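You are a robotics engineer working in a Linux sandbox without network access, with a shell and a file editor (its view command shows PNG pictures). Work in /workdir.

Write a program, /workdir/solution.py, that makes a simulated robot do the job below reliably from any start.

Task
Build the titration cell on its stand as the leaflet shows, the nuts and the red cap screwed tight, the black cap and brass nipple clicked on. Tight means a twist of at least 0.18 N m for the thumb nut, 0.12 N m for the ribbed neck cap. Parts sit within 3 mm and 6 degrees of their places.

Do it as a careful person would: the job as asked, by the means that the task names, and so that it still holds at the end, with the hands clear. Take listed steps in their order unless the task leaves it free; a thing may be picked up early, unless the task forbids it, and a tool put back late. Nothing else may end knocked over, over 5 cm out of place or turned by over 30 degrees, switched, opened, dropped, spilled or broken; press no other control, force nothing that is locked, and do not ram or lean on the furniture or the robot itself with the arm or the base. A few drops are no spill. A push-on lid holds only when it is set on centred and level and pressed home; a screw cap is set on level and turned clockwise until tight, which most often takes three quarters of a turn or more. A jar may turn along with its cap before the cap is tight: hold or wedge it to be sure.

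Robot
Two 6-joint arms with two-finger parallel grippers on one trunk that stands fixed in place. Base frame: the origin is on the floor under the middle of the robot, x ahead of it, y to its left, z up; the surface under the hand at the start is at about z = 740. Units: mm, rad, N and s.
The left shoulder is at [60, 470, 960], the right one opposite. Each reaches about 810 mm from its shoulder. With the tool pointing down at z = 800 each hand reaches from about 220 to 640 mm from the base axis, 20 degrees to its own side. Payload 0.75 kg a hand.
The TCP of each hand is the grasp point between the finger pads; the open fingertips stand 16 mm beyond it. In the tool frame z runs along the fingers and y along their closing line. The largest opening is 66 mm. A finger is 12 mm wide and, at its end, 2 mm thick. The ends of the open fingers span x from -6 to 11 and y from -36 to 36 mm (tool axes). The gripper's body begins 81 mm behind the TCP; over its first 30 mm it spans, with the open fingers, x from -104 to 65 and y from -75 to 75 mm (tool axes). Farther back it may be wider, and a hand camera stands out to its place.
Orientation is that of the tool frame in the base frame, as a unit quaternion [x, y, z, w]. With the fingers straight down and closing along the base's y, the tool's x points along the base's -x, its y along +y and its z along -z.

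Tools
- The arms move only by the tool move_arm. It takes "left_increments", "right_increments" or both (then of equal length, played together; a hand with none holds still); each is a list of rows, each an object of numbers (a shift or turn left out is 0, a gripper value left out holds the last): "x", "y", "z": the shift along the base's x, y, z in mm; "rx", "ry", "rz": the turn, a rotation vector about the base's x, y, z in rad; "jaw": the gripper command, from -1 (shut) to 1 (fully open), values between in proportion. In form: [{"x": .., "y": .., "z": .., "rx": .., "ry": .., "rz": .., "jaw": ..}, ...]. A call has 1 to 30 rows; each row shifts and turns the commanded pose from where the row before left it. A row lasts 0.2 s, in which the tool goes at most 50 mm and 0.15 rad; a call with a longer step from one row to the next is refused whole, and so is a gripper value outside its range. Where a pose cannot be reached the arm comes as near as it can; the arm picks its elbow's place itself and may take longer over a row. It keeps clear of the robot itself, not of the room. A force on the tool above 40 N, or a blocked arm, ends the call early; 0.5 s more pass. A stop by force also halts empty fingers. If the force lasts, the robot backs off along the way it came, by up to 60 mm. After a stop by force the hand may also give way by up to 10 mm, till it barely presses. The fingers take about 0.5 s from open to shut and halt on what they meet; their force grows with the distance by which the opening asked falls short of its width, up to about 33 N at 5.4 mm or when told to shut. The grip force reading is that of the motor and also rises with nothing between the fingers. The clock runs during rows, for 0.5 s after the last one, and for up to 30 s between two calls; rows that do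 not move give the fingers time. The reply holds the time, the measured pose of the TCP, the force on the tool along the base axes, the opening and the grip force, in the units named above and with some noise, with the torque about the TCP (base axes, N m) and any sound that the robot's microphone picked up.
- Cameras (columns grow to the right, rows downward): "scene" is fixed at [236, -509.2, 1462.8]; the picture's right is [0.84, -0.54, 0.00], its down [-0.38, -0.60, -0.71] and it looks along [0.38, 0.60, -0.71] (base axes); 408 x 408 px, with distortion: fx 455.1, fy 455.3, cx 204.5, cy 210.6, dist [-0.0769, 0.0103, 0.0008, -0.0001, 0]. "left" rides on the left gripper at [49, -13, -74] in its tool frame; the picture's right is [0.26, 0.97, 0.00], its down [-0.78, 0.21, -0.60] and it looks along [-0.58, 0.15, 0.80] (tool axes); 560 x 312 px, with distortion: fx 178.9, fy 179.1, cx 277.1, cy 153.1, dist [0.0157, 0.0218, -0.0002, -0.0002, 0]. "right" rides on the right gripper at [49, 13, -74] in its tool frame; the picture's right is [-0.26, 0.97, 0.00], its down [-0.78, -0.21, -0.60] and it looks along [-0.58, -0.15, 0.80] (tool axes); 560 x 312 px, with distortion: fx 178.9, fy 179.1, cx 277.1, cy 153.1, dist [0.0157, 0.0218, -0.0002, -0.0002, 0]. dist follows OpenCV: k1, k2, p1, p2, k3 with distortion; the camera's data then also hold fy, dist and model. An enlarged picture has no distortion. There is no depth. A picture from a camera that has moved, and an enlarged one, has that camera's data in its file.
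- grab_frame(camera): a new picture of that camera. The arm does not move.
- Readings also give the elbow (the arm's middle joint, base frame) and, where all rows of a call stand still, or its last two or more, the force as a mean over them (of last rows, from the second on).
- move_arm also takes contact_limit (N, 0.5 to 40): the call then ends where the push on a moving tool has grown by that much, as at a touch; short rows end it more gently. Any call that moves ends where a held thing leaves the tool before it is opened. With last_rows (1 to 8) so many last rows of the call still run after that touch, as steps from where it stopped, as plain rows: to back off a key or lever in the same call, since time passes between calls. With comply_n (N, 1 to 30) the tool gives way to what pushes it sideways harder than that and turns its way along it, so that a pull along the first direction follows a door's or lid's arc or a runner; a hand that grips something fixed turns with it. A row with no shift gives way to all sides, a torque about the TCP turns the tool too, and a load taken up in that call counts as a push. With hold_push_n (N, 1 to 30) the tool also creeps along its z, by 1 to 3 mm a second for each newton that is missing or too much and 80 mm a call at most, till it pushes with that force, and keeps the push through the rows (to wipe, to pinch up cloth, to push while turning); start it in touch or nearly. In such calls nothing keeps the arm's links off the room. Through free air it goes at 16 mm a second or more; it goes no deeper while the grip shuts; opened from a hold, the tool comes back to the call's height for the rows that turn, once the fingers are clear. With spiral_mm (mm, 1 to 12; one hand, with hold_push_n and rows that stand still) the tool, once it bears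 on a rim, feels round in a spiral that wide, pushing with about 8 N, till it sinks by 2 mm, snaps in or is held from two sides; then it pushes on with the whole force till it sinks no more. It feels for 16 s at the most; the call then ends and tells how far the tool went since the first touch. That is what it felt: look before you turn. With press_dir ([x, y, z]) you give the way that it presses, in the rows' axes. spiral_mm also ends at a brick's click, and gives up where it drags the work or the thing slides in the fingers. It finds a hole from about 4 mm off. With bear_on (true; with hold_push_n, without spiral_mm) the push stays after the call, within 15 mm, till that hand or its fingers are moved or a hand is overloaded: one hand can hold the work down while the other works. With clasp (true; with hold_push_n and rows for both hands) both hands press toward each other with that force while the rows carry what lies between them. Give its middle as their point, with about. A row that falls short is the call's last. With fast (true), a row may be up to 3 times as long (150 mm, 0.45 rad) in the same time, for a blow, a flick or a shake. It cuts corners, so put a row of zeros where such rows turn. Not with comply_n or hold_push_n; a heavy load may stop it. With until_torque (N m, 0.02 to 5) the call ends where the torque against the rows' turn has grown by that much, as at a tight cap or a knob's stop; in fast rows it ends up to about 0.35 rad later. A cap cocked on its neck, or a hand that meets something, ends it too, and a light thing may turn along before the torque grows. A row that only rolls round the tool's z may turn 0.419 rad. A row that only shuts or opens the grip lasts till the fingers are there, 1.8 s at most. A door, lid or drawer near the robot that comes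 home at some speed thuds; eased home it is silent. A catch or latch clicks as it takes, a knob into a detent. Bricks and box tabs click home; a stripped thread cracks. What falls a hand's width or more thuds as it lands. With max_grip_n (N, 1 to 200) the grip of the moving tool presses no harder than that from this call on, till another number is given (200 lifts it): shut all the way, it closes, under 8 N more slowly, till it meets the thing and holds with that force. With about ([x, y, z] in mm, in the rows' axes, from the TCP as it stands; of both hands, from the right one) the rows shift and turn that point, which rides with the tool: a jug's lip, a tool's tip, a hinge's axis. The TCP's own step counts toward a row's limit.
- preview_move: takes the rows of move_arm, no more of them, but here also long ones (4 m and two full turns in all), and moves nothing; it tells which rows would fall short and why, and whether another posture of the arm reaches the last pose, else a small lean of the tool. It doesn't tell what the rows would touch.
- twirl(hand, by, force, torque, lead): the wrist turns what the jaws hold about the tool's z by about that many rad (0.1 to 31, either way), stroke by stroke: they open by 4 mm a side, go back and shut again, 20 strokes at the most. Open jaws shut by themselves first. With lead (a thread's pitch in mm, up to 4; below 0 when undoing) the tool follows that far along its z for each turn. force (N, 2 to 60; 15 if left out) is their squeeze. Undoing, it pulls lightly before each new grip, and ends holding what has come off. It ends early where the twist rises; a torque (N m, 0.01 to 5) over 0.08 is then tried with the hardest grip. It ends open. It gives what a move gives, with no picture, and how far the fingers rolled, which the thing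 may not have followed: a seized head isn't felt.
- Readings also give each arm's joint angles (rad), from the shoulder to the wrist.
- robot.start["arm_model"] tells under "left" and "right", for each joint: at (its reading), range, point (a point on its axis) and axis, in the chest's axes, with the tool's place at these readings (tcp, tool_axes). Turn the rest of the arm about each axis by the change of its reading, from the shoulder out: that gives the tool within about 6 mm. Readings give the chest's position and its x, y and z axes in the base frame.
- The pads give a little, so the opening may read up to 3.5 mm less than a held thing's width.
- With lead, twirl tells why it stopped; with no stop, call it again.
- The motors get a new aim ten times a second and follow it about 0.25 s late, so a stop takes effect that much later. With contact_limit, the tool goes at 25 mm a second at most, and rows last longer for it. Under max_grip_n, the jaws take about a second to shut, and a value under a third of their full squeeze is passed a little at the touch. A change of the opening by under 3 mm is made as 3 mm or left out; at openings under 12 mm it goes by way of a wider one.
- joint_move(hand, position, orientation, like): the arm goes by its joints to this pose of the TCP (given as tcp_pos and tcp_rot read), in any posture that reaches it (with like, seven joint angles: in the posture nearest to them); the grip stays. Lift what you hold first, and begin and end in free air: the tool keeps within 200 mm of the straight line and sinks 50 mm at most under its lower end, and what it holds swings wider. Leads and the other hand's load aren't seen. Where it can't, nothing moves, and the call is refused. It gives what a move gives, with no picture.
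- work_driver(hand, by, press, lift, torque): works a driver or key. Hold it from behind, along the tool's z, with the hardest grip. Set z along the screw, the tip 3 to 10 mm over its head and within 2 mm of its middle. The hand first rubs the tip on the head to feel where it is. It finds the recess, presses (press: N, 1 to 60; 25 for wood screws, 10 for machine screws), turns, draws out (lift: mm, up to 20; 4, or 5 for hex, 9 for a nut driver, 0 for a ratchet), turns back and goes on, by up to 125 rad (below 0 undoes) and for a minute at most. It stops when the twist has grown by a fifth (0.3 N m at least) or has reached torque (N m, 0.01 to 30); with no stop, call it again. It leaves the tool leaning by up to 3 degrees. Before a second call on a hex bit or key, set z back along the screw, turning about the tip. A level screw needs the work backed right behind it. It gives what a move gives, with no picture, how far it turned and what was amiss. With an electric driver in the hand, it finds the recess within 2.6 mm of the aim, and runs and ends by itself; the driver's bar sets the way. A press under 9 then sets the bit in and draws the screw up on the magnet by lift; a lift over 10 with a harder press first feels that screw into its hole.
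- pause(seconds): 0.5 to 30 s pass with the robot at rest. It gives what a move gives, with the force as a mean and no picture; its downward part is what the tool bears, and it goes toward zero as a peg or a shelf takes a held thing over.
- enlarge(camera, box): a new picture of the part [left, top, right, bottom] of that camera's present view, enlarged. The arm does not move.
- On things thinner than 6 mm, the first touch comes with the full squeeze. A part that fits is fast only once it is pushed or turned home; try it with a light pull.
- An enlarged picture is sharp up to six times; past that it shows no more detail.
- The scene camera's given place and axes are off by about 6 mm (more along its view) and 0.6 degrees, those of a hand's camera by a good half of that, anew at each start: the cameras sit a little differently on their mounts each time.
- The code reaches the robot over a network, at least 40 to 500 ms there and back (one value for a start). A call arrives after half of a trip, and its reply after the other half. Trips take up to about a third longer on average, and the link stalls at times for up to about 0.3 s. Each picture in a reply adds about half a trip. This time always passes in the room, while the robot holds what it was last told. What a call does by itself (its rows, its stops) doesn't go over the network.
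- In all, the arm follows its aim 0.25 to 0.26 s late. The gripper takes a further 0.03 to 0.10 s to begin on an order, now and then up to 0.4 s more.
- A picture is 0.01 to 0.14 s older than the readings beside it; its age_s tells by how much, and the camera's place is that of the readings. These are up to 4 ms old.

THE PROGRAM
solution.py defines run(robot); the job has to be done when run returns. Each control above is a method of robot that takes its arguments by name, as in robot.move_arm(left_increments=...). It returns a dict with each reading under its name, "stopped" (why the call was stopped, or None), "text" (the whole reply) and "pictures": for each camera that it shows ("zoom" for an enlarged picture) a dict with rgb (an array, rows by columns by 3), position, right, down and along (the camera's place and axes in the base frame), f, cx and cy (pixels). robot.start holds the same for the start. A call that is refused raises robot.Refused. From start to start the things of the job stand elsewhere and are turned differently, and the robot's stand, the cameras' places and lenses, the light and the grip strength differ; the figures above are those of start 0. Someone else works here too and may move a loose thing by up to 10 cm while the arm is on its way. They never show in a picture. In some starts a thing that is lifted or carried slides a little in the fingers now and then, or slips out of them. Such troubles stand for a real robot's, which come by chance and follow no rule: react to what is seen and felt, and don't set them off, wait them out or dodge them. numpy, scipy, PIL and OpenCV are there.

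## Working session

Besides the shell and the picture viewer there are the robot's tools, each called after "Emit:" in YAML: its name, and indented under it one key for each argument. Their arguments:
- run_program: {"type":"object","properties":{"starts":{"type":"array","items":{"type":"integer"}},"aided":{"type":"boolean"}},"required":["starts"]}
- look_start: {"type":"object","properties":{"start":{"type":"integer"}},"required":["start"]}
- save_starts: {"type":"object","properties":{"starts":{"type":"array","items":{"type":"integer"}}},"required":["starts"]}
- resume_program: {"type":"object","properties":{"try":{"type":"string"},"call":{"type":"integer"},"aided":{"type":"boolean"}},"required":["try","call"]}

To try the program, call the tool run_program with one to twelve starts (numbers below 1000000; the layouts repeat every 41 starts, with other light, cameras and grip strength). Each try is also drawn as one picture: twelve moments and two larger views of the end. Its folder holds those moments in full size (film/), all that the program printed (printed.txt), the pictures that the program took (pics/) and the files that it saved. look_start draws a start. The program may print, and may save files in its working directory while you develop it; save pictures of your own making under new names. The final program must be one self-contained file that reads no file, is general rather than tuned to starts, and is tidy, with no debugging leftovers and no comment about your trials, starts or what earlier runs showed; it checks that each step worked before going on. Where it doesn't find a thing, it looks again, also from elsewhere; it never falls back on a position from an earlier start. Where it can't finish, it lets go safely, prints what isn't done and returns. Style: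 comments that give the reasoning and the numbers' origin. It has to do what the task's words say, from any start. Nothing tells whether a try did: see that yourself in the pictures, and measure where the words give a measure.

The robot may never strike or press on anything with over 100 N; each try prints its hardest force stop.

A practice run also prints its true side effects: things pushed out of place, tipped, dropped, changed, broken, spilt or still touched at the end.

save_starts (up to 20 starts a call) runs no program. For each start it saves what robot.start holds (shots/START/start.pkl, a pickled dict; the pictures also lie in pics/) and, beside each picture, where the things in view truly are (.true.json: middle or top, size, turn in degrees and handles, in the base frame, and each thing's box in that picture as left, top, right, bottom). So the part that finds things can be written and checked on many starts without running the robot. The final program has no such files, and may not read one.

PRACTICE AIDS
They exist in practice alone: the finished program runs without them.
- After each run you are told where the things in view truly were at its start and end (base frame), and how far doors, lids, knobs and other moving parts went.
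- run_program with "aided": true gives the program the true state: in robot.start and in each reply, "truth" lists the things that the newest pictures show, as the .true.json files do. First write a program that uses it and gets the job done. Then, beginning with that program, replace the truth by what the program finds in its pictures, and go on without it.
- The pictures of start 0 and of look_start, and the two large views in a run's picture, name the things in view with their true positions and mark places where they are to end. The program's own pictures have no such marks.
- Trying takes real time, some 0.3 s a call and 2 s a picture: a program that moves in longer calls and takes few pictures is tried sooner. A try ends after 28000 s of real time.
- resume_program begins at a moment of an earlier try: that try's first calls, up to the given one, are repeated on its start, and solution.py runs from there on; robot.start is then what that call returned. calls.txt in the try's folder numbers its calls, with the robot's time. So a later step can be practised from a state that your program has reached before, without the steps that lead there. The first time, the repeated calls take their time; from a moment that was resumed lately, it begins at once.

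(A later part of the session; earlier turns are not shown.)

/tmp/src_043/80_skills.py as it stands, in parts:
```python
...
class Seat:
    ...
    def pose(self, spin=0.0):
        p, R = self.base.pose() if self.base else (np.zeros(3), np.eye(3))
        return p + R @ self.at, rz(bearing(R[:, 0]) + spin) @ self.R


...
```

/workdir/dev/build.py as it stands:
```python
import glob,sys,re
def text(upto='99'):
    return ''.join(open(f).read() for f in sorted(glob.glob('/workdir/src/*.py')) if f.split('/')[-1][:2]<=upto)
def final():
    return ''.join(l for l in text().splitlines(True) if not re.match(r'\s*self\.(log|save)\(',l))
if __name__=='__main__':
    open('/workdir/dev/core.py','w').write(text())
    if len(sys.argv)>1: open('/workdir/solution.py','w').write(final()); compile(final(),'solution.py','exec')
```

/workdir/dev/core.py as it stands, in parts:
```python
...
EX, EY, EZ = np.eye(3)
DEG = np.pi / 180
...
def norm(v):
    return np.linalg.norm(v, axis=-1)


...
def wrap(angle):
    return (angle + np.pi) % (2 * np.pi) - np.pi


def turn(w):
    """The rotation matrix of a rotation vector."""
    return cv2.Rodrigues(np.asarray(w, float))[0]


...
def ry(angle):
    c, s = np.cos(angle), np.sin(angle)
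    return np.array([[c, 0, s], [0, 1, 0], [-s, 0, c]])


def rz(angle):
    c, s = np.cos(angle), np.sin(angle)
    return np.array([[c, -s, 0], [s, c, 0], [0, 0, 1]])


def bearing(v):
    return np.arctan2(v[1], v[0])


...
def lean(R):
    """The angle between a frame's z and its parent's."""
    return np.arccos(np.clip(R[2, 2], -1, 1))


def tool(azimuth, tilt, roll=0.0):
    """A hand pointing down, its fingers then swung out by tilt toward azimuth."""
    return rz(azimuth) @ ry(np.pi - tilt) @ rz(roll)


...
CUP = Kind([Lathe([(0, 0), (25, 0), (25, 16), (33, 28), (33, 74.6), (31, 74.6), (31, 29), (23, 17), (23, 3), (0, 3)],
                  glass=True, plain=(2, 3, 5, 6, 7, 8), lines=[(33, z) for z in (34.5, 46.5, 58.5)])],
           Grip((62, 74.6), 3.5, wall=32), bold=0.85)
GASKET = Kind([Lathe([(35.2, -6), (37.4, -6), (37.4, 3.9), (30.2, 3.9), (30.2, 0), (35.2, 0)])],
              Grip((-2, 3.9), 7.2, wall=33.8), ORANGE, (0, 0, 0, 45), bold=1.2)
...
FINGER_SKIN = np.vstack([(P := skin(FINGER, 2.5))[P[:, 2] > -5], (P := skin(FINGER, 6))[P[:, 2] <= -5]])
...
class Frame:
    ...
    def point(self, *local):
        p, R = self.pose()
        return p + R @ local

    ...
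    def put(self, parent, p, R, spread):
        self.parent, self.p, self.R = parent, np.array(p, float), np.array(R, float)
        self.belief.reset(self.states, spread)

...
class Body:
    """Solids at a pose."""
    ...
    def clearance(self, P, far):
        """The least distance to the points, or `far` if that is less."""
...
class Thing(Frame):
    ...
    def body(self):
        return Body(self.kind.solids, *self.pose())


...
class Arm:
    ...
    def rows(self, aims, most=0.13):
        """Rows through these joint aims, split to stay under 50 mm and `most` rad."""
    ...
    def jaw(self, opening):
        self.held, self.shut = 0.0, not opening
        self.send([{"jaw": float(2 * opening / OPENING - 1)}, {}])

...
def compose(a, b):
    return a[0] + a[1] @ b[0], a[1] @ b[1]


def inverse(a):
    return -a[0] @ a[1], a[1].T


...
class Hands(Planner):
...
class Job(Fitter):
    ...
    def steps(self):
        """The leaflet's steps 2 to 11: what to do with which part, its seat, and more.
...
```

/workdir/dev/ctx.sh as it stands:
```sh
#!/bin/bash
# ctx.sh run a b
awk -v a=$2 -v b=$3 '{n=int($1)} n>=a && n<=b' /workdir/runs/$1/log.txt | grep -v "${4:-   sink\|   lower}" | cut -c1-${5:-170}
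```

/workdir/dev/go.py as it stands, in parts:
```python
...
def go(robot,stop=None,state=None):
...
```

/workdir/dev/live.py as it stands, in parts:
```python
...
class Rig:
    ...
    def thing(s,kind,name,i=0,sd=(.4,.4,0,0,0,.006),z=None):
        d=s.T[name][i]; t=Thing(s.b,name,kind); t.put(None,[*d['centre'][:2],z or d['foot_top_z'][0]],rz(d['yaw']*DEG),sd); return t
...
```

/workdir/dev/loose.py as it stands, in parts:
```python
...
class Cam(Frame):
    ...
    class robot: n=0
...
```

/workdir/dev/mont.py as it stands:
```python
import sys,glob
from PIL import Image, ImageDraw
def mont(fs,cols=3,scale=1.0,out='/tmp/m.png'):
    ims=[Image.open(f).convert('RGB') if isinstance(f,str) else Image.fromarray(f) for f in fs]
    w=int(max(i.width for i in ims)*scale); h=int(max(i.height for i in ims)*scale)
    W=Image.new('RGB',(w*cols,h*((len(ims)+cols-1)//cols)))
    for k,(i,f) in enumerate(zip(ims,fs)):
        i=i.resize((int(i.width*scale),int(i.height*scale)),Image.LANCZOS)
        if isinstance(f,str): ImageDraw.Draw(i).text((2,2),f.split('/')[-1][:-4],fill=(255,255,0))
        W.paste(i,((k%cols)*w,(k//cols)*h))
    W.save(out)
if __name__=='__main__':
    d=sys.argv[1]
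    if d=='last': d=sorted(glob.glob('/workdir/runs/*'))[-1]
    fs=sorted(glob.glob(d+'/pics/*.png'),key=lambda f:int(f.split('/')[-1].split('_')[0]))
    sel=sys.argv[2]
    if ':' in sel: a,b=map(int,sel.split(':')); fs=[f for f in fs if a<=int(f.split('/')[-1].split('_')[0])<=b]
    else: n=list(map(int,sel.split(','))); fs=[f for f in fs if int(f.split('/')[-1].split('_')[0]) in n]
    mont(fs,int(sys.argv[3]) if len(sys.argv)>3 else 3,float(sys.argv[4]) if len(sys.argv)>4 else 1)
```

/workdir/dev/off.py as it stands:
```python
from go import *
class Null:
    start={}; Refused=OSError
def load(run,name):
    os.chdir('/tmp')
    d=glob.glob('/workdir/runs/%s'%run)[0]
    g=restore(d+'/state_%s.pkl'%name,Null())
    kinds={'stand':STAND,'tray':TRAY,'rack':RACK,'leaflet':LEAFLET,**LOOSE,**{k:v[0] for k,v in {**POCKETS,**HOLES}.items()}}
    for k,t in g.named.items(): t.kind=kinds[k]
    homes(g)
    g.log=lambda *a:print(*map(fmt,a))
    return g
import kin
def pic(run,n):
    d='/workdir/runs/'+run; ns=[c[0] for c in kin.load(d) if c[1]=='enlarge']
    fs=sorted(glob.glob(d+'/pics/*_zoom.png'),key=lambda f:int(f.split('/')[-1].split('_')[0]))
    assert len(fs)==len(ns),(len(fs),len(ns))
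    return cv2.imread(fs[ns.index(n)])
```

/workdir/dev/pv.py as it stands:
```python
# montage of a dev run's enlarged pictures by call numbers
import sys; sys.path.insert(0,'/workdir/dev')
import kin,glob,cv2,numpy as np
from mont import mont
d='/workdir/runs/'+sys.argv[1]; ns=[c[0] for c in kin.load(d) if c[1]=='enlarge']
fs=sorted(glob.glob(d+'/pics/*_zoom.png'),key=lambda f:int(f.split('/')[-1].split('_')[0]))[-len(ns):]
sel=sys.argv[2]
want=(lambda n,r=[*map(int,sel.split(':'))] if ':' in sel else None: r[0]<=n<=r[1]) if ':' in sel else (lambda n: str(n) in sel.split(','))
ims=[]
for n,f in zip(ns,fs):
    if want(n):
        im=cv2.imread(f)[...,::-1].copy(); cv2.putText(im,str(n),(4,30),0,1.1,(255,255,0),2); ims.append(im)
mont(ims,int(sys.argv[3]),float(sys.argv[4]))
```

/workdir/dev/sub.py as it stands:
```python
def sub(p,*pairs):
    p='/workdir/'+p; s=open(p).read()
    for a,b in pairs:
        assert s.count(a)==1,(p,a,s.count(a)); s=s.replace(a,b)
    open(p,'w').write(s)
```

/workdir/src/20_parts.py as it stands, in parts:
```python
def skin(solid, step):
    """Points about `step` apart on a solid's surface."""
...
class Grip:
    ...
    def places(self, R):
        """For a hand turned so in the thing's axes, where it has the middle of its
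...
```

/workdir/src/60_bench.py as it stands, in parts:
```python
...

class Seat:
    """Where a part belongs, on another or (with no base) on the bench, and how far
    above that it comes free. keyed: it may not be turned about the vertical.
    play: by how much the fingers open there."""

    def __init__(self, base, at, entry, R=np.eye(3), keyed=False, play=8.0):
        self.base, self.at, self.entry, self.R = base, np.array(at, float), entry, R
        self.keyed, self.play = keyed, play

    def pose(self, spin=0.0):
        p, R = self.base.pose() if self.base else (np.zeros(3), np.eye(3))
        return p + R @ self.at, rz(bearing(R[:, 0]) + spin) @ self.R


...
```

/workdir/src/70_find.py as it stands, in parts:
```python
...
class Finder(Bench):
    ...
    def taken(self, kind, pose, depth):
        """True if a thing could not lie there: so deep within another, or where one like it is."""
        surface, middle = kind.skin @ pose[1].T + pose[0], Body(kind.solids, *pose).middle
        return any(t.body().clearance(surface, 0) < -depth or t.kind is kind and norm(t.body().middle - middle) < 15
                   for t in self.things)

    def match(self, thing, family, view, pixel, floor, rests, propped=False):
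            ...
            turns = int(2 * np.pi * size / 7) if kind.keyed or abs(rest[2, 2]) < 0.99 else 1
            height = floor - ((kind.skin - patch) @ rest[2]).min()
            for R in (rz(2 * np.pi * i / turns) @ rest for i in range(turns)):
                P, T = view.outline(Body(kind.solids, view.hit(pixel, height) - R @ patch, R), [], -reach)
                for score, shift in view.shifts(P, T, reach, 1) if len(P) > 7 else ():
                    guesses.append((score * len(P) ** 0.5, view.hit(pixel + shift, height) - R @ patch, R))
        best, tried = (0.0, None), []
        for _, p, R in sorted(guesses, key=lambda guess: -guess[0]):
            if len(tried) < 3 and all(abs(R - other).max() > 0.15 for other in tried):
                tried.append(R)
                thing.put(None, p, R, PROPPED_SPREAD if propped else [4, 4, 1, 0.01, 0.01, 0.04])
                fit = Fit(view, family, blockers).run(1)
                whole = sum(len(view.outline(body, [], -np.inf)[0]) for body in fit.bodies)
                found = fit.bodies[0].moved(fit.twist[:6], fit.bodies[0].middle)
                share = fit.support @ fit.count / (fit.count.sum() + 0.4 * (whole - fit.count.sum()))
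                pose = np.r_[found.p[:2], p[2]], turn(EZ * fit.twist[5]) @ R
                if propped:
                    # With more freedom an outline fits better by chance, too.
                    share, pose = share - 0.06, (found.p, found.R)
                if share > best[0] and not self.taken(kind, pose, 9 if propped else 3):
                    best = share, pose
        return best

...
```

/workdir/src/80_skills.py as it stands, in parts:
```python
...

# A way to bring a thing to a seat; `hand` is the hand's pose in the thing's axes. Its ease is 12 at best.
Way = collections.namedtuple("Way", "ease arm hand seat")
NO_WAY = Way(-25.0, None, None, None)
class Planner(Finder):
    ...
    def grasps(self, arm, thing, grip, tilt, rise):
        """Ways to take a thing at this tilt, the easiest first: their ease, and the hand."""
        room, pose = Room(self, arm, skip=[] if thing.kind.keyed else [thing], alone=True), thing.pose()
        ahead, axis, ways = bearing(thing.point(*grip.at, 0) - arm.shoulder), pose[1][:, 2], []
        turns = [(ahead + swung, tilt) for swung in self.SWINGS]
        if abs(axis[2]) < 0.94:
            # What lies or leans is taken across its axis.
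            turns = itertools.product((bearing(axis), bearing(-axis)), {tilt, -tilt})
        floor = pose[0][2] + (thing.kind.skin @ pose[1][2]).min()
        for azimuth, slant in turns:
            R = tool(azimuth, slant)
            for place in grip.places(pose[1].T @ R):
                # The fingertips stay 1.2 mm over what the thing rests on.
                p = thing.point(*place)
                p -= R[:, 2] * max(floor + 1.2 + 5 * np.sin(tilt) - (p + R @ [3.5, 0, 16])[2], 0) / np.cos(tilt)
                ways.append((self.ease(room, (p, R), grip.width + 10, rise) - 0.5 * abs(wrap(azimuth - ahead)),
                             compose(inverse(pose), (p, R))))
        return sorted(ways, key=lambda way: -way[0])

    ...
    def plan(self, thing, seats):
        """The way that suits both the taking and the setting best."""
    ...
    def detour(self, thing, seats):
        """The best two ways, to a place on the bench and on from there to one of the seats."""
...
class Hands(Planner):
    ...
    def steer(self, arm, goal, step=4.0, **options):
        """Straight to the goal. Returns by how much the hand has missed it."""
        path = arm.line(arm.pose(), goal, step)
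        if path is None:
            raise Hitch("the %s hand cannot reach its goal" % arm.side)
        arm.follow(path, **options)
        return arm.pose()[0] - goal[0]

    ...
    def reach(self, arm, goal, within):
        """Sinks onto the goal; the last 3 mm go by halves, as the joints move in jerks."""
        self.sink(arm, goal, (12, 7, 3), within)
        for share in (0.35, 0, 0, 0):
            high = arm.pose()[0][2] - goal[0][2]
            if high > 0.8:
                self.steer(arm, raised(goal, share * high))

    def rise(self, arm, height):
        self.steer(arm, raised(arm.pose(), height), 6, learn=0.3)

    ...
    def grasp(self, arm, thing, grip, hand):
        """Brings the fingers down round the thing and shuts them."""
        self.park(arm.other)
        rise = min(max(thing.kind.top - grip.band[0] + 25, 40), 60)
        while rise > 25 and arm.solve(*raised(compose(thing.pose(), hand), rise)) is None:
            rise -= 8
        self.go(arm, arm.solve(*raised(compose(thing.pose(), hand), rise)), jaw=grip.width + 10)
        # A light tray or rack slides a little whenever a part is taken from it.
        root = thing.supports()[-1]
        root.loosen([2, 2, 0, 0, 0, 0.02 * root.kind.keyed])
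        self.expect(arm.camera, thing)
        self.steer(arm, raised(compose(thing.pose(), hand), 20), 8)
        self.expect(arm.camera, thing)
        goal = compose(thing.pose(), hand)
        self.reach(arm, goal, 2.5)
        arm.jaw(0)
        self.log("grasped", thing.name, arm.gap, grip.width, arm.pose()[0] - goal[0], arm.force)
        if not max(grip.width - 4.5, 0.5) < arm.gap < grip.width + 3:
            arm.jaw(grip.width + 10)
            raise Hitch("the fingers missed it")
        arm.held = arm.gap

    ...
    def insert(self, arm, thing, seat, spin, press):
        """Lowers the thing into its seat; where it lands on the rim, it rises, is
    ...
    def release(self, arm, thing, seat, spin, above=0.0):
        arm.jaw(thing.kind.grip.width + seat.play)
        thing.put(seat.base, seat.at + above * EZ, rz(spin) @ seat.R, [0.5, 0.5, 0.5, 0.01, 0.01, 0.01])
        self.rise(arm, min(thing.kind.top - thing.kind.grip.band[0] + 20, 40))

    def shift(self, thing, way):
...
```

Emit:
resume_program:
  try: "runs/052_start49"
  call: 313

```text
start 49: the program ran to its end; ended at 726 s after 59 calls; force stops 0; side effects: none; picture: runs/056_start49/film.png
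truly, at the start (base frame, mm): cell stand middle [496.0, 84.0, 813.0], turned -95.0 degrees; cell cup middle [644.0, 259.0, 777.0], turned -75.0 degrees; cell gasket middle [356.0, 146.0, 745.0], turned -77.0 degrees; cell head middle [356.0, 344.0, 754.0], turned -91.0 degrees; spacer middle [460.0, -97.0, 784.0], turned -68.0 degrees; spacer middle [481.0, -148.0, 784.0], turned -68.0 degrees; small stir bar middle [501.0, -199.0, 756.0], turned -68.0 degrees; joint sleeve middle [409.0, -117.0, 754.0], turned -68.0 degrees; joint sleeve middle [430.0, -168.0, 754.0], turned -68.0 degrees; joint sleeve middle [450.0, -219.0, 754.0], turned -68.0 degrees; septum plug middle [470.0, -270.0, 751.0], turned -68.0 degrees; generator electrode middle [647.0, -127.0, 806.0], turned -92.0 degrees; indicator electrode middle [644.0, -227.0, 810.0], turned -92.0 degrees; gas inlet middle [649.0, -77.0, 807.0], turned -92.0 degrees; bead tube middle [646.0, -177.0, 848.0], turned -92.0 degrees; vent stopper middle [521.0, -250.0, 754.0], turned -68.0 degrees
truly, at the end (base frame, mm): cell stand middle [408.0, 112.0, 813.0], turned -100.0 degrees; cell cup middle [407.0, 112.0, 817.0], turned -98.0 degrees; cell gasket middle [329.0, 89.0, 774.0], turned -91.0 degrees; cell head middle [356.0, 344.0, 754.0], turned -91.0 degrees; spacer middle [418.0, 165.0, 820.0], turned -82.0 degrees; spacer middle [399.0, 58.0, 820.0], turned -10.0 degrees; small stir bar middle [407.0, 115.0, 788.0], turned 170.0 degrees; joint sleeve middle [408.0, -118.0, 754.0], turned -68.0 degrees; joint sleeve middle [428.0, -169.0, 754.0], turned -68.0 degrees; joint sleeve middle [449.0, -220.0, 754.0], turned -68.0 degrees; septum plug middle [469.0, -271.0, 751.0], turned -68.0 degrees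; generator electrode middle [647.0, -127.0, 806.0], turned -92.0 degrees; indicator electrode middle [644.0, -227.0, 810.0], turned -92.0 degrees; gas inlet middle [649.0, -77.0, 807.0], turned -92.0 degrees; bead tube middle [646.0, -177.0, 848.0], turned -92.0 degrees; vent stopper middle [520.0, -251.0, 754.0], turned -68.0 degrees
Traceback (most recent call last):
  File "solution.py", line 11, in run
    g.recover(t,seat); g.work()
                       ~~~~~~^^
  File "/workdir/dev/go.py", line 18, in work
    s.fit_part(*step); s.done.append(step[1]); s.save(step[1])
    ~~~~~~~~~~^^^^^^^
  File "/workdir/dev/core.py", line 2149, in fit_part
    self.persist(thing, seat, lambda: do(thing, seat, *more))
    ~~~~~~~~~~~~^^^^^^^^^^^^^^^^^^^^^^^^^^^^^^^^^^^^^^^^^^^^^
  File "/workdir/dev/core.py", line 2023, in persist
    if step():
       ~~~~^^
  File "/workdir/dev/core.py", line 2149, in <lambda>
    self.persist(thing, seat, lambda: do(thing, seat, *more))
                                      ~~^^^^^^^^^^^^^^^^^^^^
  File "/workdir/dev/core.py", line 1813, in place
    arm = self.fetch(thing, [seat]).arm
          ~~~~~~~~~~^^^^^^^^^^^^^^^
  File "/workdir/dev/core.py", line 1788, in fetch
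    raise Trouble("no hand can bring the %s to its place" % thing.name)
core.Trouble: no hand can bring the gasket to its place
```

```bash
cd /workdir && grep -v "^[0-9]*\.[0-9]* " runs/056_start49/log.txt | cut -c1-150 | head -90; cat dev/fits.py
```

```text
303 SAVED lost call 303
303 find gasket 0.00 None
305   blob gasket 0.14 0 False 0.29 [351.2  75.3 817.4] 90.00
305   blob gasket 0.14 0 True 0.29 [375.4  91.6 818.7] 107.83
305 find gasket 0.29 [351.2  75.3 817.4]
307 find gasket 0.00 None
309   blob gasket 0.14 0 False 0.28 [320.2 111.  777.4] 90.00
309   blob gasket 0.04 0 False 0.21 [368.1 313.  791.4] 90.00
309   blob gasket 0.14 0 True 0.44 [332.2  81.  771.8] 122.35
309   blob gasket 0.04 0 True 0.34 [385.9 323.4 792.6] 111.52
311   blob gasket 0.13 0 False 0.33 [319.1  92.6 777.4] 90.00
311   blob gasket 0.13 0 True 0.00 None None
311 find gasket 0.33 [319.1  92.6 777.4]
313 find gasket 0.00 None
315   blob gasket 0.13 0 False 0.00 None None
315   blob gasket 0.13 0 True 0.40 [331.6  82.1 772.2] 121.89
317   blob gasket 0.13 0 False 0.33 [320.1  95.  777.4] 90.00
317   blob gasket 0.13 0 True 0.00 None None
317 find gasket 0.33 [320.1  95.  777.4]
319 find gasket 0.00 None
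322 find gasket 0.00 None
325 find gasket 0.00 None
328   blob gasket 0.07 0 False 0.25 [327.8  45.7 777.4] 90.00
328   blob gasket 0.07 0 True 0.00 None None
328 find gasket 0.25 [327.8  45.7 777.4]
331 find gasket 0.00 None
333   blob gasket 0.05 0 False 0.23 [349.8 312.1 791.4] 90.00
333   blob gasket 0.05 0 True 0.22 [378.5 325.5 789.5] 65.29
333 find gasket 0.23 [349.8 312.1 791.4]
336 find gasket 0.00 None
339 find gasket 0.00 None
342 find gasket 0.00 None
344 find gasket 0.00 None
346 find gasket 0.00 None
349 find gasket 0.00 None
351 find gasket 0.00 None
353   blob gasket 0.10 0 False 0.34 [358.5 100.6 817.4] 90.00
353   blob gasket 0.03 0 False 0.24 [348.9 325.8 791.4] 90.00
353   blob gasket 0.10 0 True 0.35 [333.6 131.5 806.7] 109.13
353   blob gasket 0.03 0 True 0.22 [356.3 289.  776.9] 132.91
355   blob gasket 0.13 0 False 0.30 [319.3  84.3 777.4] 90.00
355   blob gasket 0.13 0 True 0.48 [332.   81.9 773.1] 121.55
355 find gasket 0.48 [332.   81.9 773.1]
357 plan gasket
import sys,glob
from mont import mont
d=sys.argv[1]
d=sorted(glob.glob('/workdir/runs/*'))[-1] if d=='last' else sorted(glob.glob('/workdir/runs/%s*'%d))[0]
fs=sorted(glob.glob(d+'/fits/*.jpg')); key=lambda f:int(f.split('/')[-1].split('_')[0])
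sel=sys.argv[2]
if ':' in sel: a,b=map(int,sel.split(':')); fs=[f for f in fs if a<=key(f)<=b]
else: n=list(map(int,sel.split(','))); fs=[f for f in fs if key(f) in n]
import cv2
mont([cv2.imread(f)[...,::-1] for f in fs[:int(sys.argv[5]) if len(sys.argv)>5 else 16]],int(sys.argv[3]) if len(sys.argv)>3 else 3,float(sys.argv[4]) if len(sys.argv)>4 else .7)
```

```bash
cd /workdir && grep "^\(311\|317\|355\|357\)\." runs/056_start49/log.txt | cut -c1-120; cd dev; python3 - <<'E'
import glob,cv2
from mont import mont
fs=sorted(glob.glob('/workdir/runs/056_start49/fits/*.jpg'))
pick=[f for f in fs if f.split('/')[-1][:4] in('0311','0355','0357')]
mont([cv2.imread(f)[...,::-1] for f in pick[3:6]+pick[-4:]],3,.65)
E
```

```text
311.20 left gasket 0.39 [135] d [-2.2  6.2 -0. ] [-0.2 -0.1  0. ] 0.03s
311.21 left gasket 0.37 [95] d [-0.6 10.6 -0.5] [-0.  -0.1  0. ] 0.03s
311.22 left gasket 0.33 [312] d [-0.5  0.5  0.4] [ 0.   0.1 -2. ] 0.04s
311.23 left gasket 0.48 [165] d [-6.9  3.7  5.4] [-0.7  0.4  0.1] 0.04s
311.24 left gasket 0.52 [120] d [-1.4  1.7  2.3] [ -3.4 -11.6   2.6] 0.05s
311.25 left gasket 0.46 [197] d [-3.2  2.   5.9] [ 0.6 -7.5  1.7] 0.05s
317.32 left gasket 0.38 [135] d [-4.   9.2 -0.3] [-0.2 -0.1  0. ] 0.03s
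317.33 left gasket 0.37 [92] d [-0.8 11.2 -0.2] [-0.1 -0.   0. ] 0.03s
317.34 left gasket 0.34 [298] d [-0.9 -0.2 -0.5] [-0.1 -0.3  0.6] 0.04s
317.35 left gasket 0.51 [182] d [-1.   2.3  5.3] [ 0.7 -5.3  1.1] 0.04s
317.36 left gasket 0.45 [155] d [-5.7  1.6  0.5] [-4.4  1.9  0.7] 0.04s
317.37 left gasket 0.56 [121] d [-1.9  2.6  4.9] [ -6.6 -12.8   3.3] 0.05s
355.62 left gasket 0.39 [124] d [-1.9  6.1 -0.4] [0.1 0.  0. ] 0.03s
355.63 left gasket 0.37 [79] d [-4.9  8.7 -0.6] [ 0.1 -0.1  0. ] 0.03s
355.64 left gasket 0.30 [258] d [-0.5  1.3  0.1] [0.  0.2 1. ] 0.04s
355.65 left gasket 0.50 [160] d [0.8 3.7 5. ] [-6.4 -3.8  1.8] 0.04s
355.66 left gasket 0.54 [281] d [-0.2  0.6  1.9] [-3.8 -8.  -1.7] 0.05s
355.67 left gasket 0.46 [165] d [-0.7  3.5  5.1] [-2.2 -3.1  0.9] 0.05s
357.68 left gasket 0.58 [341] d [0.  0.4 0.7] [-0.3 -0.1 -0.2] 0.17s
```

View /tmp/m.png

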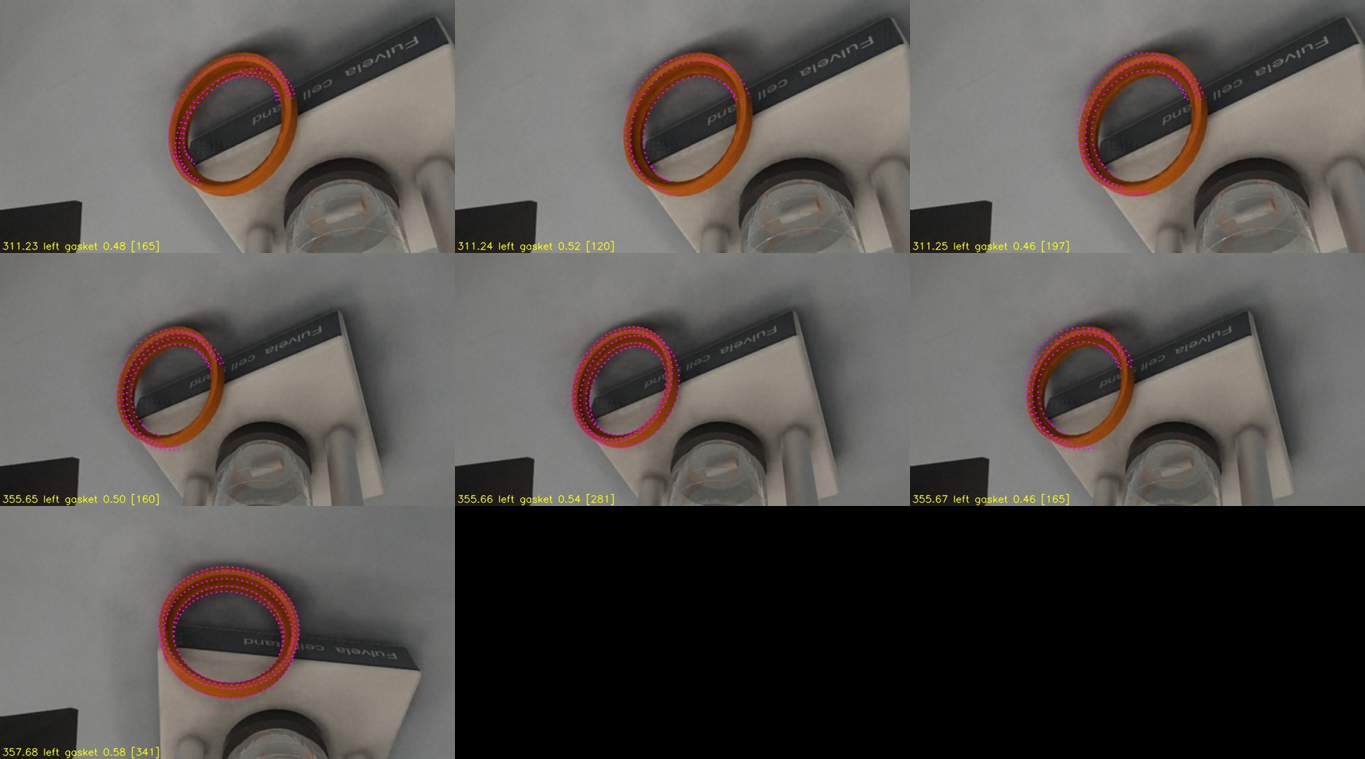

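```bash
cd /workdir && cat > /tmp/e.py <<'E'
import sys; sys.path.insert(0,'/workdir/dev')
from sub import sub
sub('src/70_find.py',
('''            if len(tried) < 3 and all(abs(R - other).max() > 0.15 for other in tried):
''','''            if (len(tried) < 3 + 3 * propped and all(abs(R - other).max() > 0.15 for other in tried)
                    and not self.taken(kind, (p, R), 10)):
'''),
('''share - 0.06, (found.p''','''share - 0.04, (found.p'''),
('''9 if propped else 3''','''6 if propped else 3'''))
sub('src/80_skills.py',
('''        turns = [(ahead + swung, tilt) for swung in self.SWINGS]
        if abs(axis[2]) < 0.94:
            # What lies or leans is taken across its axis.
            turns = itertools.product((bearing(axis), bearing(-axis)), {tilt, -tilt})
        floor = pose[0][2] + (thing.kind.skin @ pose[1][2]).min()
        for azimuth, slant in turns:
            R = tool(azimuth, slant)
            for place in grip.places(pose[1].T @ R):
                # The fingertips stay 1.2 mm over what the thing rests on.
                p = thing.point(*place)
                p -= R[:, 2] * max(floor + 1.2 + 5 * np.sin(tilt) - (p + R @ [3.5, 0, 16])[2], 0) / np.cos(tilt)
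                ways.append((self.ease(room, (p, R), grip.width + 10, rise) - 0.5 * abs(wrap(azimuth - ahead)),
                             compose(inverse(pose), (p, R))))
''','''        turns = [(ahead + swung, tilt, 0) for swung in self.SWINGS]
        if abs(axis[2]) < 0.94:
            # What lies or leans is taken across its axis; a ring also higher up on its rim.
            turns = itertools.product((bearing(axis), bearing(-axis)), {tilt, -tilt},
                                      (0, 0.6, -0.6) if grip.wall else (0,))
        floor = pose[0][2] + (thing.kind.skin @ pose[1][2]).min()
        for azimuth, slant, clock in turns:
            R = turn(clock * axis) @ tool(azimuth, slant)
            for place in grip.places(pose[1].T @ R):
                # The fingertips stay 1.2 mm over what the thing rests on.
                p = thing.point(*place)
                p += R[:, 2] * max(floor + 1.2 + 5 * norm(R[:2, 2]) - (p + R @ [3.5, 0, 16])[2], 0) / R[2, 2]
                ease = self.ease(room, (p, R), grip.width + 10, rise)
                ways.append((ease - 0.5 * abs(wrap(azimuth - ahead)) - abs(clock), compose(inverse(pose), (p, R))))
'''))
E
python3 /tmp/e.py && python3 dev/build.py && cat > /tmp/t.py <<'E'
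import sys; sys.path.insert(0,'/workdir/dev')
from off import *
import time
g=load('056_start49','lost')
t=g.named['gasket']; seat=[s for s in g.steps() if s[1]=='gasket'][0][2]
def show(w): return (round(w.ease),w.arm.side,round(lean(-w.hand[1])/DEG), round(lean(w.seat.R)/DEG)) if w.arm else None
st=g.named['stand']; print(st.p,bearing(st.R[:,0])/DEG); g.things.append(t)
R=rz(bearing(st.R[:,0])+np.pi/2)@ry(121.5*DEG); t.put(None,[332,82,773],R,np.zeros(6)); print(R[:,2],st.body().clearance(t.kind.skin@R.T+t.p,10))
t0=time.time(); w=g.plan(t,[seat]); d=g.detour(t,[seat]) if w.ease<-5 else (NO_WAY,NO_WAY)
print(show(w),show(d[0]),show(d[1]),'%.0fs'%(time.time()-t0),flush=True)
for tilt in g.TILTS: print(tilt/DEG,[round(e,1) for e,h in g.grasps(g.left,t,t.kind.grip,tilt,36)[:6]])
E
timeout 550 python3 /tmp/t.py
```

```text
[410.6 104.1 740. ] -100.60552184128103
[ 0.8 -0.2 -0.5] 1.0642213948868857
None (4, 'left', 132, 90) (3, 'left', 49, 0) 8s
0.0 []
10.0 [np.float64(0.3), np.float64(-inf), np.float64(-inf), np.float64(-inf), np.float64(-inf), np.float64(-inf)]
20.0 [np.float64(-inf), np.float64(-inf), np.float64(-inf), np.float64(-inf), np.float64(-inf), np.float64(-inf)]
28.0 [np.float64(-inf), np.float64(-inf), np.float64(-inf), np.float64(-inf), np.float64(-inf), np.float64(-inf)]
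35.0 [np.float64(-inf), np.float64(-inf), np.float64(-inf), np.float64(-inf), np.float64(-inf), np.float64(-inf)]
41.0 [np.float64(-inf), np.float64(-inf), np.float64(-inf), np.float64(-inf), np.float64(-inf), np.float64(-inf)]
46.0 [np.float64(-inf), np.float64(-inf), np.float64(-inf), np.float64(-inf), np.float64(-inf), np.float64(-inf)]
51.0 [np.float64(-inf), np.float64(-inf), np.float64(-inf), np.float64(-inf), np.float64(-inf), np.float64(-inf)]
57.0 [np.float64(-inf), np.float64(-inf), np.float64(-inf), np.float64(-inf), np.float64(-inf), np.float64(-inf)]
```

Emit:
resume_program:
  try: "runs/052_start49"
  call: 313

```text
start 49: the program ran to its end; ended at 878 s after 117 calls; force stops 0; side effects: none; picture: runs/057_start49/film.png
truly, at the start (base frame, mm): cell stand middle [496.0, 84.0, 813.0], turned -95.0 degrees; cell cup middle [644.0, 259.0, 777.0], turned -75.0 degrees; cell gasket middle [356.0, 146.0, 745.0], turned -77.0 degrees; cell head middle [356.0, 344.0, 754.0], turned -91.0 degrees; spacer middle [460.0, -97.0, 784.0], turned -68.0 degrees; spacer middle [481.0, -148.0, 784.0], turned -68.0 degrees; small stir bar middle [501.0, -199.0, 756.0], turned -68.0 degrees; joint sleeve middle [409.0, -117.0, 754.0], turned -68.0 degrees; joint sleeve middle [430.0, -168.0, 754.0], turned -68.0 degrees; joint sleeve middle [450.0, -219.0, 754.0], turned -68.0 degrees; septum plug middle [470.0, -270.0, 751.0], turned -68.0 degrees; generator electrode middle [647.0, -127.0, 806.0], turned -92.0 degrees; indicator electrode middle [644.0, -227.0, 810.0], turned -92.0 degrees; gas inlet middle [649.0, -77.0, 807.0], turned -92.0 degrees; bead tube middle [646.0, -177.0, 848.0], turned -92.0 degrees; vent stopper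 middle [521.0, -250.0, 754.0], turned -68.0 degrees
truly, at the end (base frame, mm): cell stand middle [408.0, 112.0, 813.0], turned -100.0 degrees; cell cup middle [407.0, 112.0, 817.0], turned -98.0 degrees; cell gasket middle [332.0, 76.0, 774.0], turned -96.0 degrees; cell head middle [356.0, 344.0, 754.0], turned -91.0 degrees; spacer middle [418.0, 165.0, 820.0], turned -82.0 degrees; spacer middle [399.0, 58.0, 820.0], turned -10.0 degrees; small stir bar middle [407.0, 115.0, 788.0], turned 170.0 degrees; joint sleeve middle [408.0, -118.0, 754.0], turned -68.0 degrees; joint sleeve middle [428.0, -169.0, 754.0], turned -68.0 degrees; joint sleeve middle [449.0, -220.0, 754.0], turned -68.0 degrees; septum plug middle [469.0, -271.0, 751.0], turned -68.0 degrees; generator electrode middle [647.0, -127.0, 806.0], turned -92.0 degrees; indicator electrode middle [644.0, -227.0, 810.0], turned -92.0 degrees; gas inlet middle [649.0, -77.0, 807.0], turned -92.0 degrees; bead tube middle [646.0, -177.0, 848.0], turned -92.0 degrees; vent stopper middle [520.0, -251.0, 754.0], turned -68.0 degrees
Traceback (most recent call last):
  File "solution.py", line 11, in run
    g.recover(t,seat); g.work()
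                       ~~~~~~^^
  File "/workdir/dev/go.py", line 18, in work
    s.fit_part(*step); s.done.append(step[1]); s.save(step[1])
    ~~~~~~~~~~^^^^^^^
  File "/workdir/dev/core.py", line 2151, in fit_part
    self.persist(thing, seat, lambda: do(thing, seat, *more))
    ~~~~~~~~~~~~^^^^^^^^^^^^^^^^^^^^^^^^^^^^^^^^^^^^^^^^^^^^^
  File "/workdir/dev/core.py", line 2025, in persist
    if step():
       ~~~~^^
  File "/workdir/dev/core.py", line 2151, in <lambda>
    self.persist(thing, seat, lambda: do(thing, seat, *more))
                                      ~~^^^^^^^^^^^^^^^^^^^^
  File "/workdir/dev/core.py", line 1815, in place
    arm = self.fetch(thing, [seat]).arm
          ~~~~~~~~~~^^^^^^^^^^^^^^^
  File "/workdir/dev/core.py", line 1790, in fetch
    raise Trouble("no hand can bring the %s to its place" % thing.name)
core.Trouble: no hand can bring the gasket to its place
```

```bash
cd /workdir && grep -v "^[0-9]*\.[0-9]* \|blob\|sink\|0.00 None" runs/057_start49/log.txt | cut -c1-150 | head -60
```

```text
303 SAVED lost call 303
307 find gasket 0.31 [327.3  96.8 803.8]
313 find gasket 0.51 [331.9  82.1 773.5]
315 plan gasket (4, 'left', 131) (3, 'left', 49)
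320 LOST gasket it is not where it was
323 SAVED lost call 323
327 find gasket 0.51 [331.1  79.3 773.1]
329 plan gasket (4, 'left', 131) (3, 'left', 49)
334 LOST gasket it is not where it was
337 SAVED lost call 337
341 find gasket 0.51 [330.3  77.7 773.1]
343 plan gasket (4, 'left', 132) (3, 'left', 49)
348 LOST gasket it is not where it was
351 SAVED lost call 351
355 find gasket 0.51 [329.6  74.2 773. ]
357 plan gasket (4, 'left', 132) (3, 'left', 49)
362 LOST gasket it is not where it was
365 SAVED lost call 365
369 find gasket 0.50 [329.7  73.  773.2]
371 plan gasket (4, 'left', 132) (3, 'left', 49)
376 LOST gasket it is not where it was
379 SAVED lost call 379
383 find gasket 0.51 [330.9  69.8 772. ]
385 plan gasket (-1, 'right', 145) (1, 'left', 49)
391 LOST gasket it is not where it was
395 SAVED lost call 395
399 find gasket 0.51 [332.9  66.9 771.2]
401 plan gasket (0, 'left', 156) (3, 'left', 49)
406 LOST gasket it is not where it was
409 SAVED lost call 409
413 find gasket 0.52 [335.2  69.6 773.4]
415 plan gasket
```

```bash
cd /workdir && dev/ctx.sh 057_start49 315 320 'zzz' 150; cd dev; python3 fits.py 057_start49 315:320 2 .7 4
```

```text
315.47 left gasket 0.56 [316] d [0.  0.  0.5] [-0.1 -0.3 -0.1] 0.12s
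315 plan gasket (4, 'left', 131) (3, 'left', 49)
318.48 left gasket 0.55 [358] d [ 0.2 -0.2 -0.8] [ 0.1  0.3 -0. ] 0.11s
320.49 left gasket 0.30 [333] d [ 0.2  0.1 -0.2] [-0.1  0.1 -0. ] 0.16s
320 LOST gasket it is not where it was
```

View /tmp/m.png

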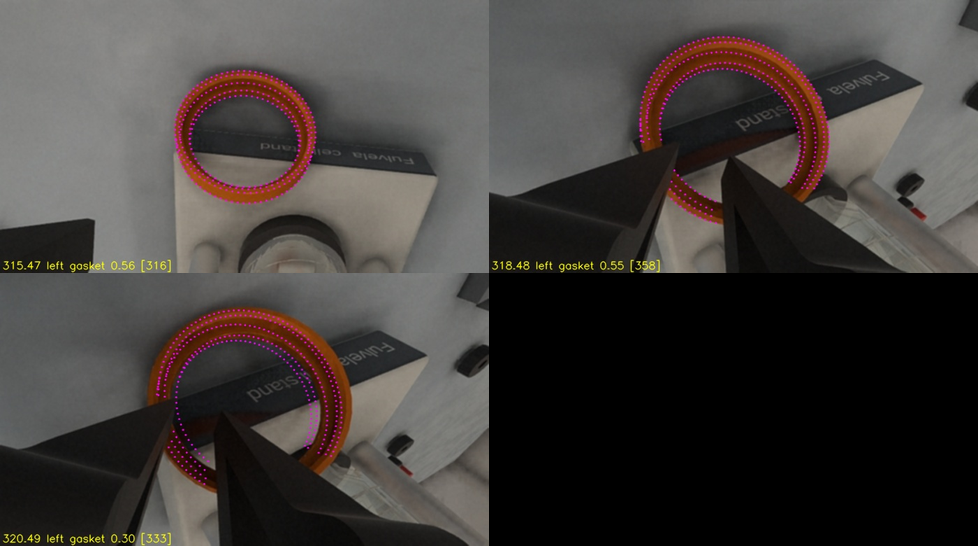

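```bash
cd /workdir && cat > /tmp/t.py <<'E'
import sys; sys.path.insert(0,'/workdir/dev')
from core import *
for kind in (GASKET,CUP):
  b=Body(kind.solids,np.zeros(3),np.eye(3)); g=kind.grip
  for a in (0,20,30,40,45,50,53,127,130,135,140,150,180,-40,-50,-130,-140):
    R=tool(0,a*DEG); out=[]
    for p in g.places(R)[:1]:
        for gap in (g.width+10,g.width):
            aside=EY*gap/2; P=np.vstack([FINGER_SKIN+aside,FINGER_SKIN*[1,-1,1]-aside])@R.T+p
            out.append(round(b.clearance(P,10),1))
        aside=EY*(g.width+10)/2; P=np.vstack([FINGER_SKIN+aside,FINGER_SKIN*[1,-1,1]-aside])@R.T+p
        out.append(round(min(b.clearance(P-d*R[:,2],10) for d in range(0,30,2)),1))
    print(a,*out,end=' | ')
  print()
E
python3 /tmp/t.py
```

```text
0 4.2 -0.6 -6.5 | 20 4.2 -0.6 4.2 | 30 3.8 -0.7 3.8 | 40 3.0 -0.6 3.0 | 45 2.2 -1.0 2.2 | 50 1.1 -1.3 1.1 | 53 0.3 -1.6 0.3 | 127 -1.3 -1.6 -1.9 | 130 -1.7 -1.9 -1.7 | 135 -0.7 -1.9 -0.8 | 140 -1.0 -1.9 -1.0 | 150 1.4 -1.3 1.4 | 180 3.7 -0.7 3.7 | -40 1.9 -1.3 1.9 | -50 0.2 -1.6 0.2 | -130 0.4 -1.9 -0.9 | -140 1.4 -1.5 1.1 | 
0 4.2 -0.4 4.2 | 20 3.1 -1.0 3.1 | 30 1.7 -0.9 1.7 | 40 -0.1 -1.0 -0.1 | 45 -0.3 -1.0 -0.8 | 50 -0.4 -0.9 -1.0 | 53 -0.7 -0.9 -1.0 | 127 -1.0 -1.0 -1.1 | 130 -0.8 -1.0 -1.1 | 135 -0.9 -1.1 -1.1 | 140 -0.9 -1.0 -1.5 | 150 -1.1 -1.1 -1.5 | 180 -1.0 -1.0 -1.3 | -40 -0.8 -1.0 -1.0 | -50 -1.0 -1.0 -1.0 | -130 -1.0 -1.1 -1.1 | -140 -1.2 -1.2 -1.5 | 
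```

```bash
cd /workdir && cat > /tmp/e.py <<'E'
import sys; sys.path.insert(0,'/workdir/dev')
from sub import sub
sub('src/60_bench.py',
('''class Seat:''','''def backed(pose, length):
    """A hand drawn back along its fingers."""
    return pose[0] - length * pose[1][:, 2], pose[1]


class Seat:'''))
sub('src/80_skills.py',
('''# A way to bring''','''def overhang(grip, R):
    """How far the fingers travel along their own line, in and out, at a ring that does
    not lie level. Moving straight up or down, the inner one would catch its upper half."""
    return 25 if grip.wall and abs(R[2, 2]) < 0.94 else 0


# A way to bring'''),
('''        rise = min(max(thing.kind.top - grip.band[0] + 25, 40), 60)
''','''        rise, run_in = min(max(thing.kind.top - grip.band[0] + 25, 40), 60), overhang(grip, thing.pose()[1])
        hand = backed(hand, run_in)
'''),
('''        self.reach(arm, goal, 2.5)
        arm.jaw(0)
''','''        self.reach(arm, goal, 2.5)
        if run_in:
            self.steer(arm, backed(goal, -run_in))
        arm.jaw(0)
'''),
('''        self.rise(arm, min(thing.kind.top - thing.kind.grip.band[0] + 20, 40))
''','''        if run_out := overhang(thing.kind.grip, seat.R):
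            self.steer(arm, backed(arm.pose(), run_out))
        self.rise(arm, min(thing.kind.top - thing.kind.grip.band[0] + 20, 40))
'''))
E
python3 /tmp/e.py && python3 dev/build.py
```

```text
(no output)
```

Emit:
resume_program:
  try: "runs/052_start49"
  call: 313

```text
start 49: the program ran to its end; ended at 735 s after 74 calls; force stops 0; side effects: none; picture: runs/058_start49/film.png
truly, at the start (base frame, mm): cell stand middle [496.0, 84.0, 813.0], turned -95.0 degrees; cell cup middle [644.0, 259.0, 777.0], turned -75.0 degrees; cell gasket middle [356.0, 146.0, 745.0], turned -77.0 degrees; cell head middle [356.0, 344.0, 754.0], turned -91.0 degrees; spacer middle [460.0, -97.0, 784.0], turned -68.0 degrees; spacer middle [481.0, -148.0, 784.0], turned -68.0 degrees; small stir bar middle [501.0, -199.0, 756.0], turned -68.0 degrees; joint sleeve middle [409.0, -117.0, 754.0], turned -68.0 degrees; joint sleeve middle [430.0, -168.0, 754.0], turned -68.0 degrees; joint sleeve middle [450.0, -219.0, 754.0], turned -68.0 degrees; septum plug middle [470.0, -270.0, 751.0], turned -68.0 degrees; generator electrode middle [647.0, -127.0, 806.0], turned -92.0 degrees; indicator electrode middle [644.0, -227.0, 810.0], turned -92.0 degrees; gas inlet middle [649.0, -77.0, 807.0], turned -92.0 degrees; bead tube middle [646.0, -177.0, 848.0], turned -92.0 degrees; vent stopper middle [521.0, -250.0, 754.0], turned -68.0 degrees
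truly, at the end (base frame, mm): cell stand middle [408.0, 112.0, 813.0], turned -100.0 degrees; cell cup middle [408.0, 113.0, 817.0], turned -101.0 degrees; cell gasket middle [408.0, 112.0, 854.0], turned 113.0 degrees; cell head middle [356.0, 344.0, 754.0], turned -91.0 degrees; spacer middle [418.0, 165.0, 820.0], turned -82.0 degrees; spacer middle [399.0, 58.0, 820.0], turned -10.0 degrees; small stir bar middle [407.0, 115.0, 788.0], turned 168.0 degrees; joint sleeve middle [408.0, -118.0, 754.0], turned -68.0 degrees; joint sleeve middle [428.0, -169.0, 754.0], turned -68.0 degrees; joint sleeve middle [449.0, -220.0, 754.0], turned -68.0 degrees; septum plug middle [469.0, -271.0, 751.0], turned -68.0 degrees; generator electrode middle [647.0, -127.0, 806.0], turned -92.0 degrees; indicator electrode middle [644.0, -227.0, 810.0], turned -92.0 degrees; gas inlet middle [649.0, -77.0, 807.0], turned -92.0 degrees; bead tube middle [646.0, -177.0, 848.0], turned -92.0 degrees; vent stopper middle [520.0, -251.0, 754.0], turned -68.0 degrees
gasket on
```

```bash
cd /workdir && grep -v "^[0-9]*\.[0-9]* \|blob\|sink\|0.00 None\|lower" runs/058_start49/log.txt | cut -c1-150 | head -60; python3 dev/pv.py 058_start49 315:372 4 0.55
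```

```text
303 SAVED lost call 303
307 find gasket 0.31 [327.4  98.3 808.6]
313 find gasket 0.51 [332.   82.2 773.5]
315 plan gasket (4, 'left', 131) (3, 'left', 49)
325 grasped gasket 6.30 7.20 [  3.2   5.9 -17.7] [-5.1 -0.1  9.1]
326 lifted 6.10 [ 1.3 -2.2 -3.1]
338 plan gasket (3, 'left', 49)
351 grasped gasket 5.50 7.20 [-13.8  -7.2 -17.4] [ 8.   0.9 -0.5]
352 lifted 5.50 [ 5.1  1.  -2.4]
352 plan gasket (11, 'left', 49)
359 SAVED gasket_over call 359
372 SEATED gasket [-0.4  0.2  0.6] 0.11
372 SAVED gasket call 372
```

View /tmp/m.png

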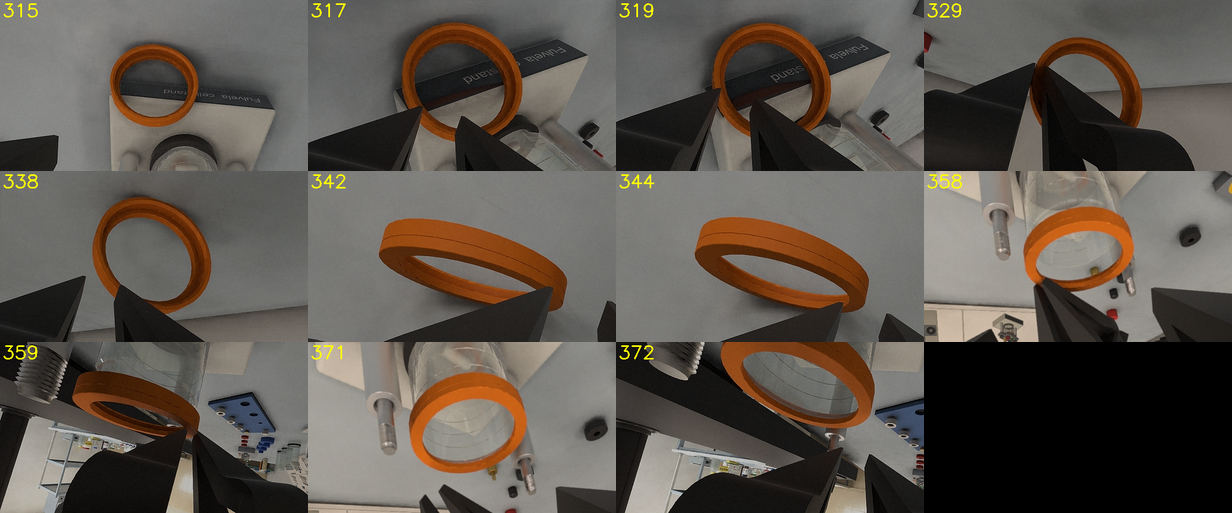

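```bash
cd /workdir && cat > dev/drops.py <<'E'
from go import *
import random
_send=Arm.send
def send(a,rows,**k):
    if getattr(a,'inject',False) and a.held and len(rows)>=7:
        a.inject=False; i=random.randrange(1,min(len(rows),30)-4)
        rows[i]['jaw']=float(2*(a.gap+10)/66-1); rows[i+3]['jaw']=-1.
        open('log.txt','a').write('%d INJECT row %d of %d\n'%(a.robot.n,i,len(rows)))
    return _send(a,rows,**k)
Arm.send=send
def arm_drops(names):
    names=list(names); _l=Hands.line_up
    def line_up(s,arm,thing,seat):
        if thing.name in names: names.remove(thing.name); arm.inject=True
        return _l(s,arm,thing,seat)
    Hands.line_up=line_up
E
cat > solution.py <<'E'
import sys; sys.path.insert(0,'/workdir/dev')
from drops import *
def run(robot):
    random.seed(int(robot.start['left_tcp_pos'][2]*10)); arm_drops(['gasket','head'])
    go(robot,stop='head')
E
cat dev/sm.py
```

```text
import sys,glob,re
for d in sorted(glob.glob('/workdir/runs/%s*'%sys.argv[1]),key=lambda d:(d.split('/')[-1][:3],int(d.split('start')[-1]))):
    last=None; out=[]; notes=[]; tw=[]; plan=None
    for l in open(d+'/log.txt'):
        w=l.split()
        if not w: continue
        if 'SAVED' in l and '_over' not in l and w[2]!='lost':
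            n=int(w[0]); c=n-(last or n); last=n
            usual={'first_nut':105,'second_nut':105,'red_cap':85,'nipple':70,'black_cap':70,'stir_bar':75}.get(w[2],52)
            if c>usual or notes: out.append('%s@%d(%d)%s'%(w[2],n,c,' '+'; '.join(notes) if notes else ''))
            notes=[]
        elif re.search(r' (AGAIN|LOST|FAILED|NOTE)',l): notes.append(' '.join(w)[:70].replace(' Traceback (most recent call last):',''))
        elif 'SEATED bar' in l: notes.append(l.split('SEATED')[1].strip())
        elif ' twist ' in l: tw.append(w[2])
        elif ' turned ' in l and tw: notes.append('T'+str(max(tw))+'/%d'%len(tw)); tw=[]
        elif 'TEXT' in l and not re.search('torque grew|heard: snap$|stops so far',l.strip()): notes.append(' '.join(w)[:70]) if sum('TEXT' in x for x in notes)<2 else None
        elif ' plan ' in l and (l.count('(')!=1 or '(-' in l): notes.append(' '.join(w[1:]).replace("'",'').replace(', ',','))
    print(d.split('/')[-1],' | '.join(out))
```

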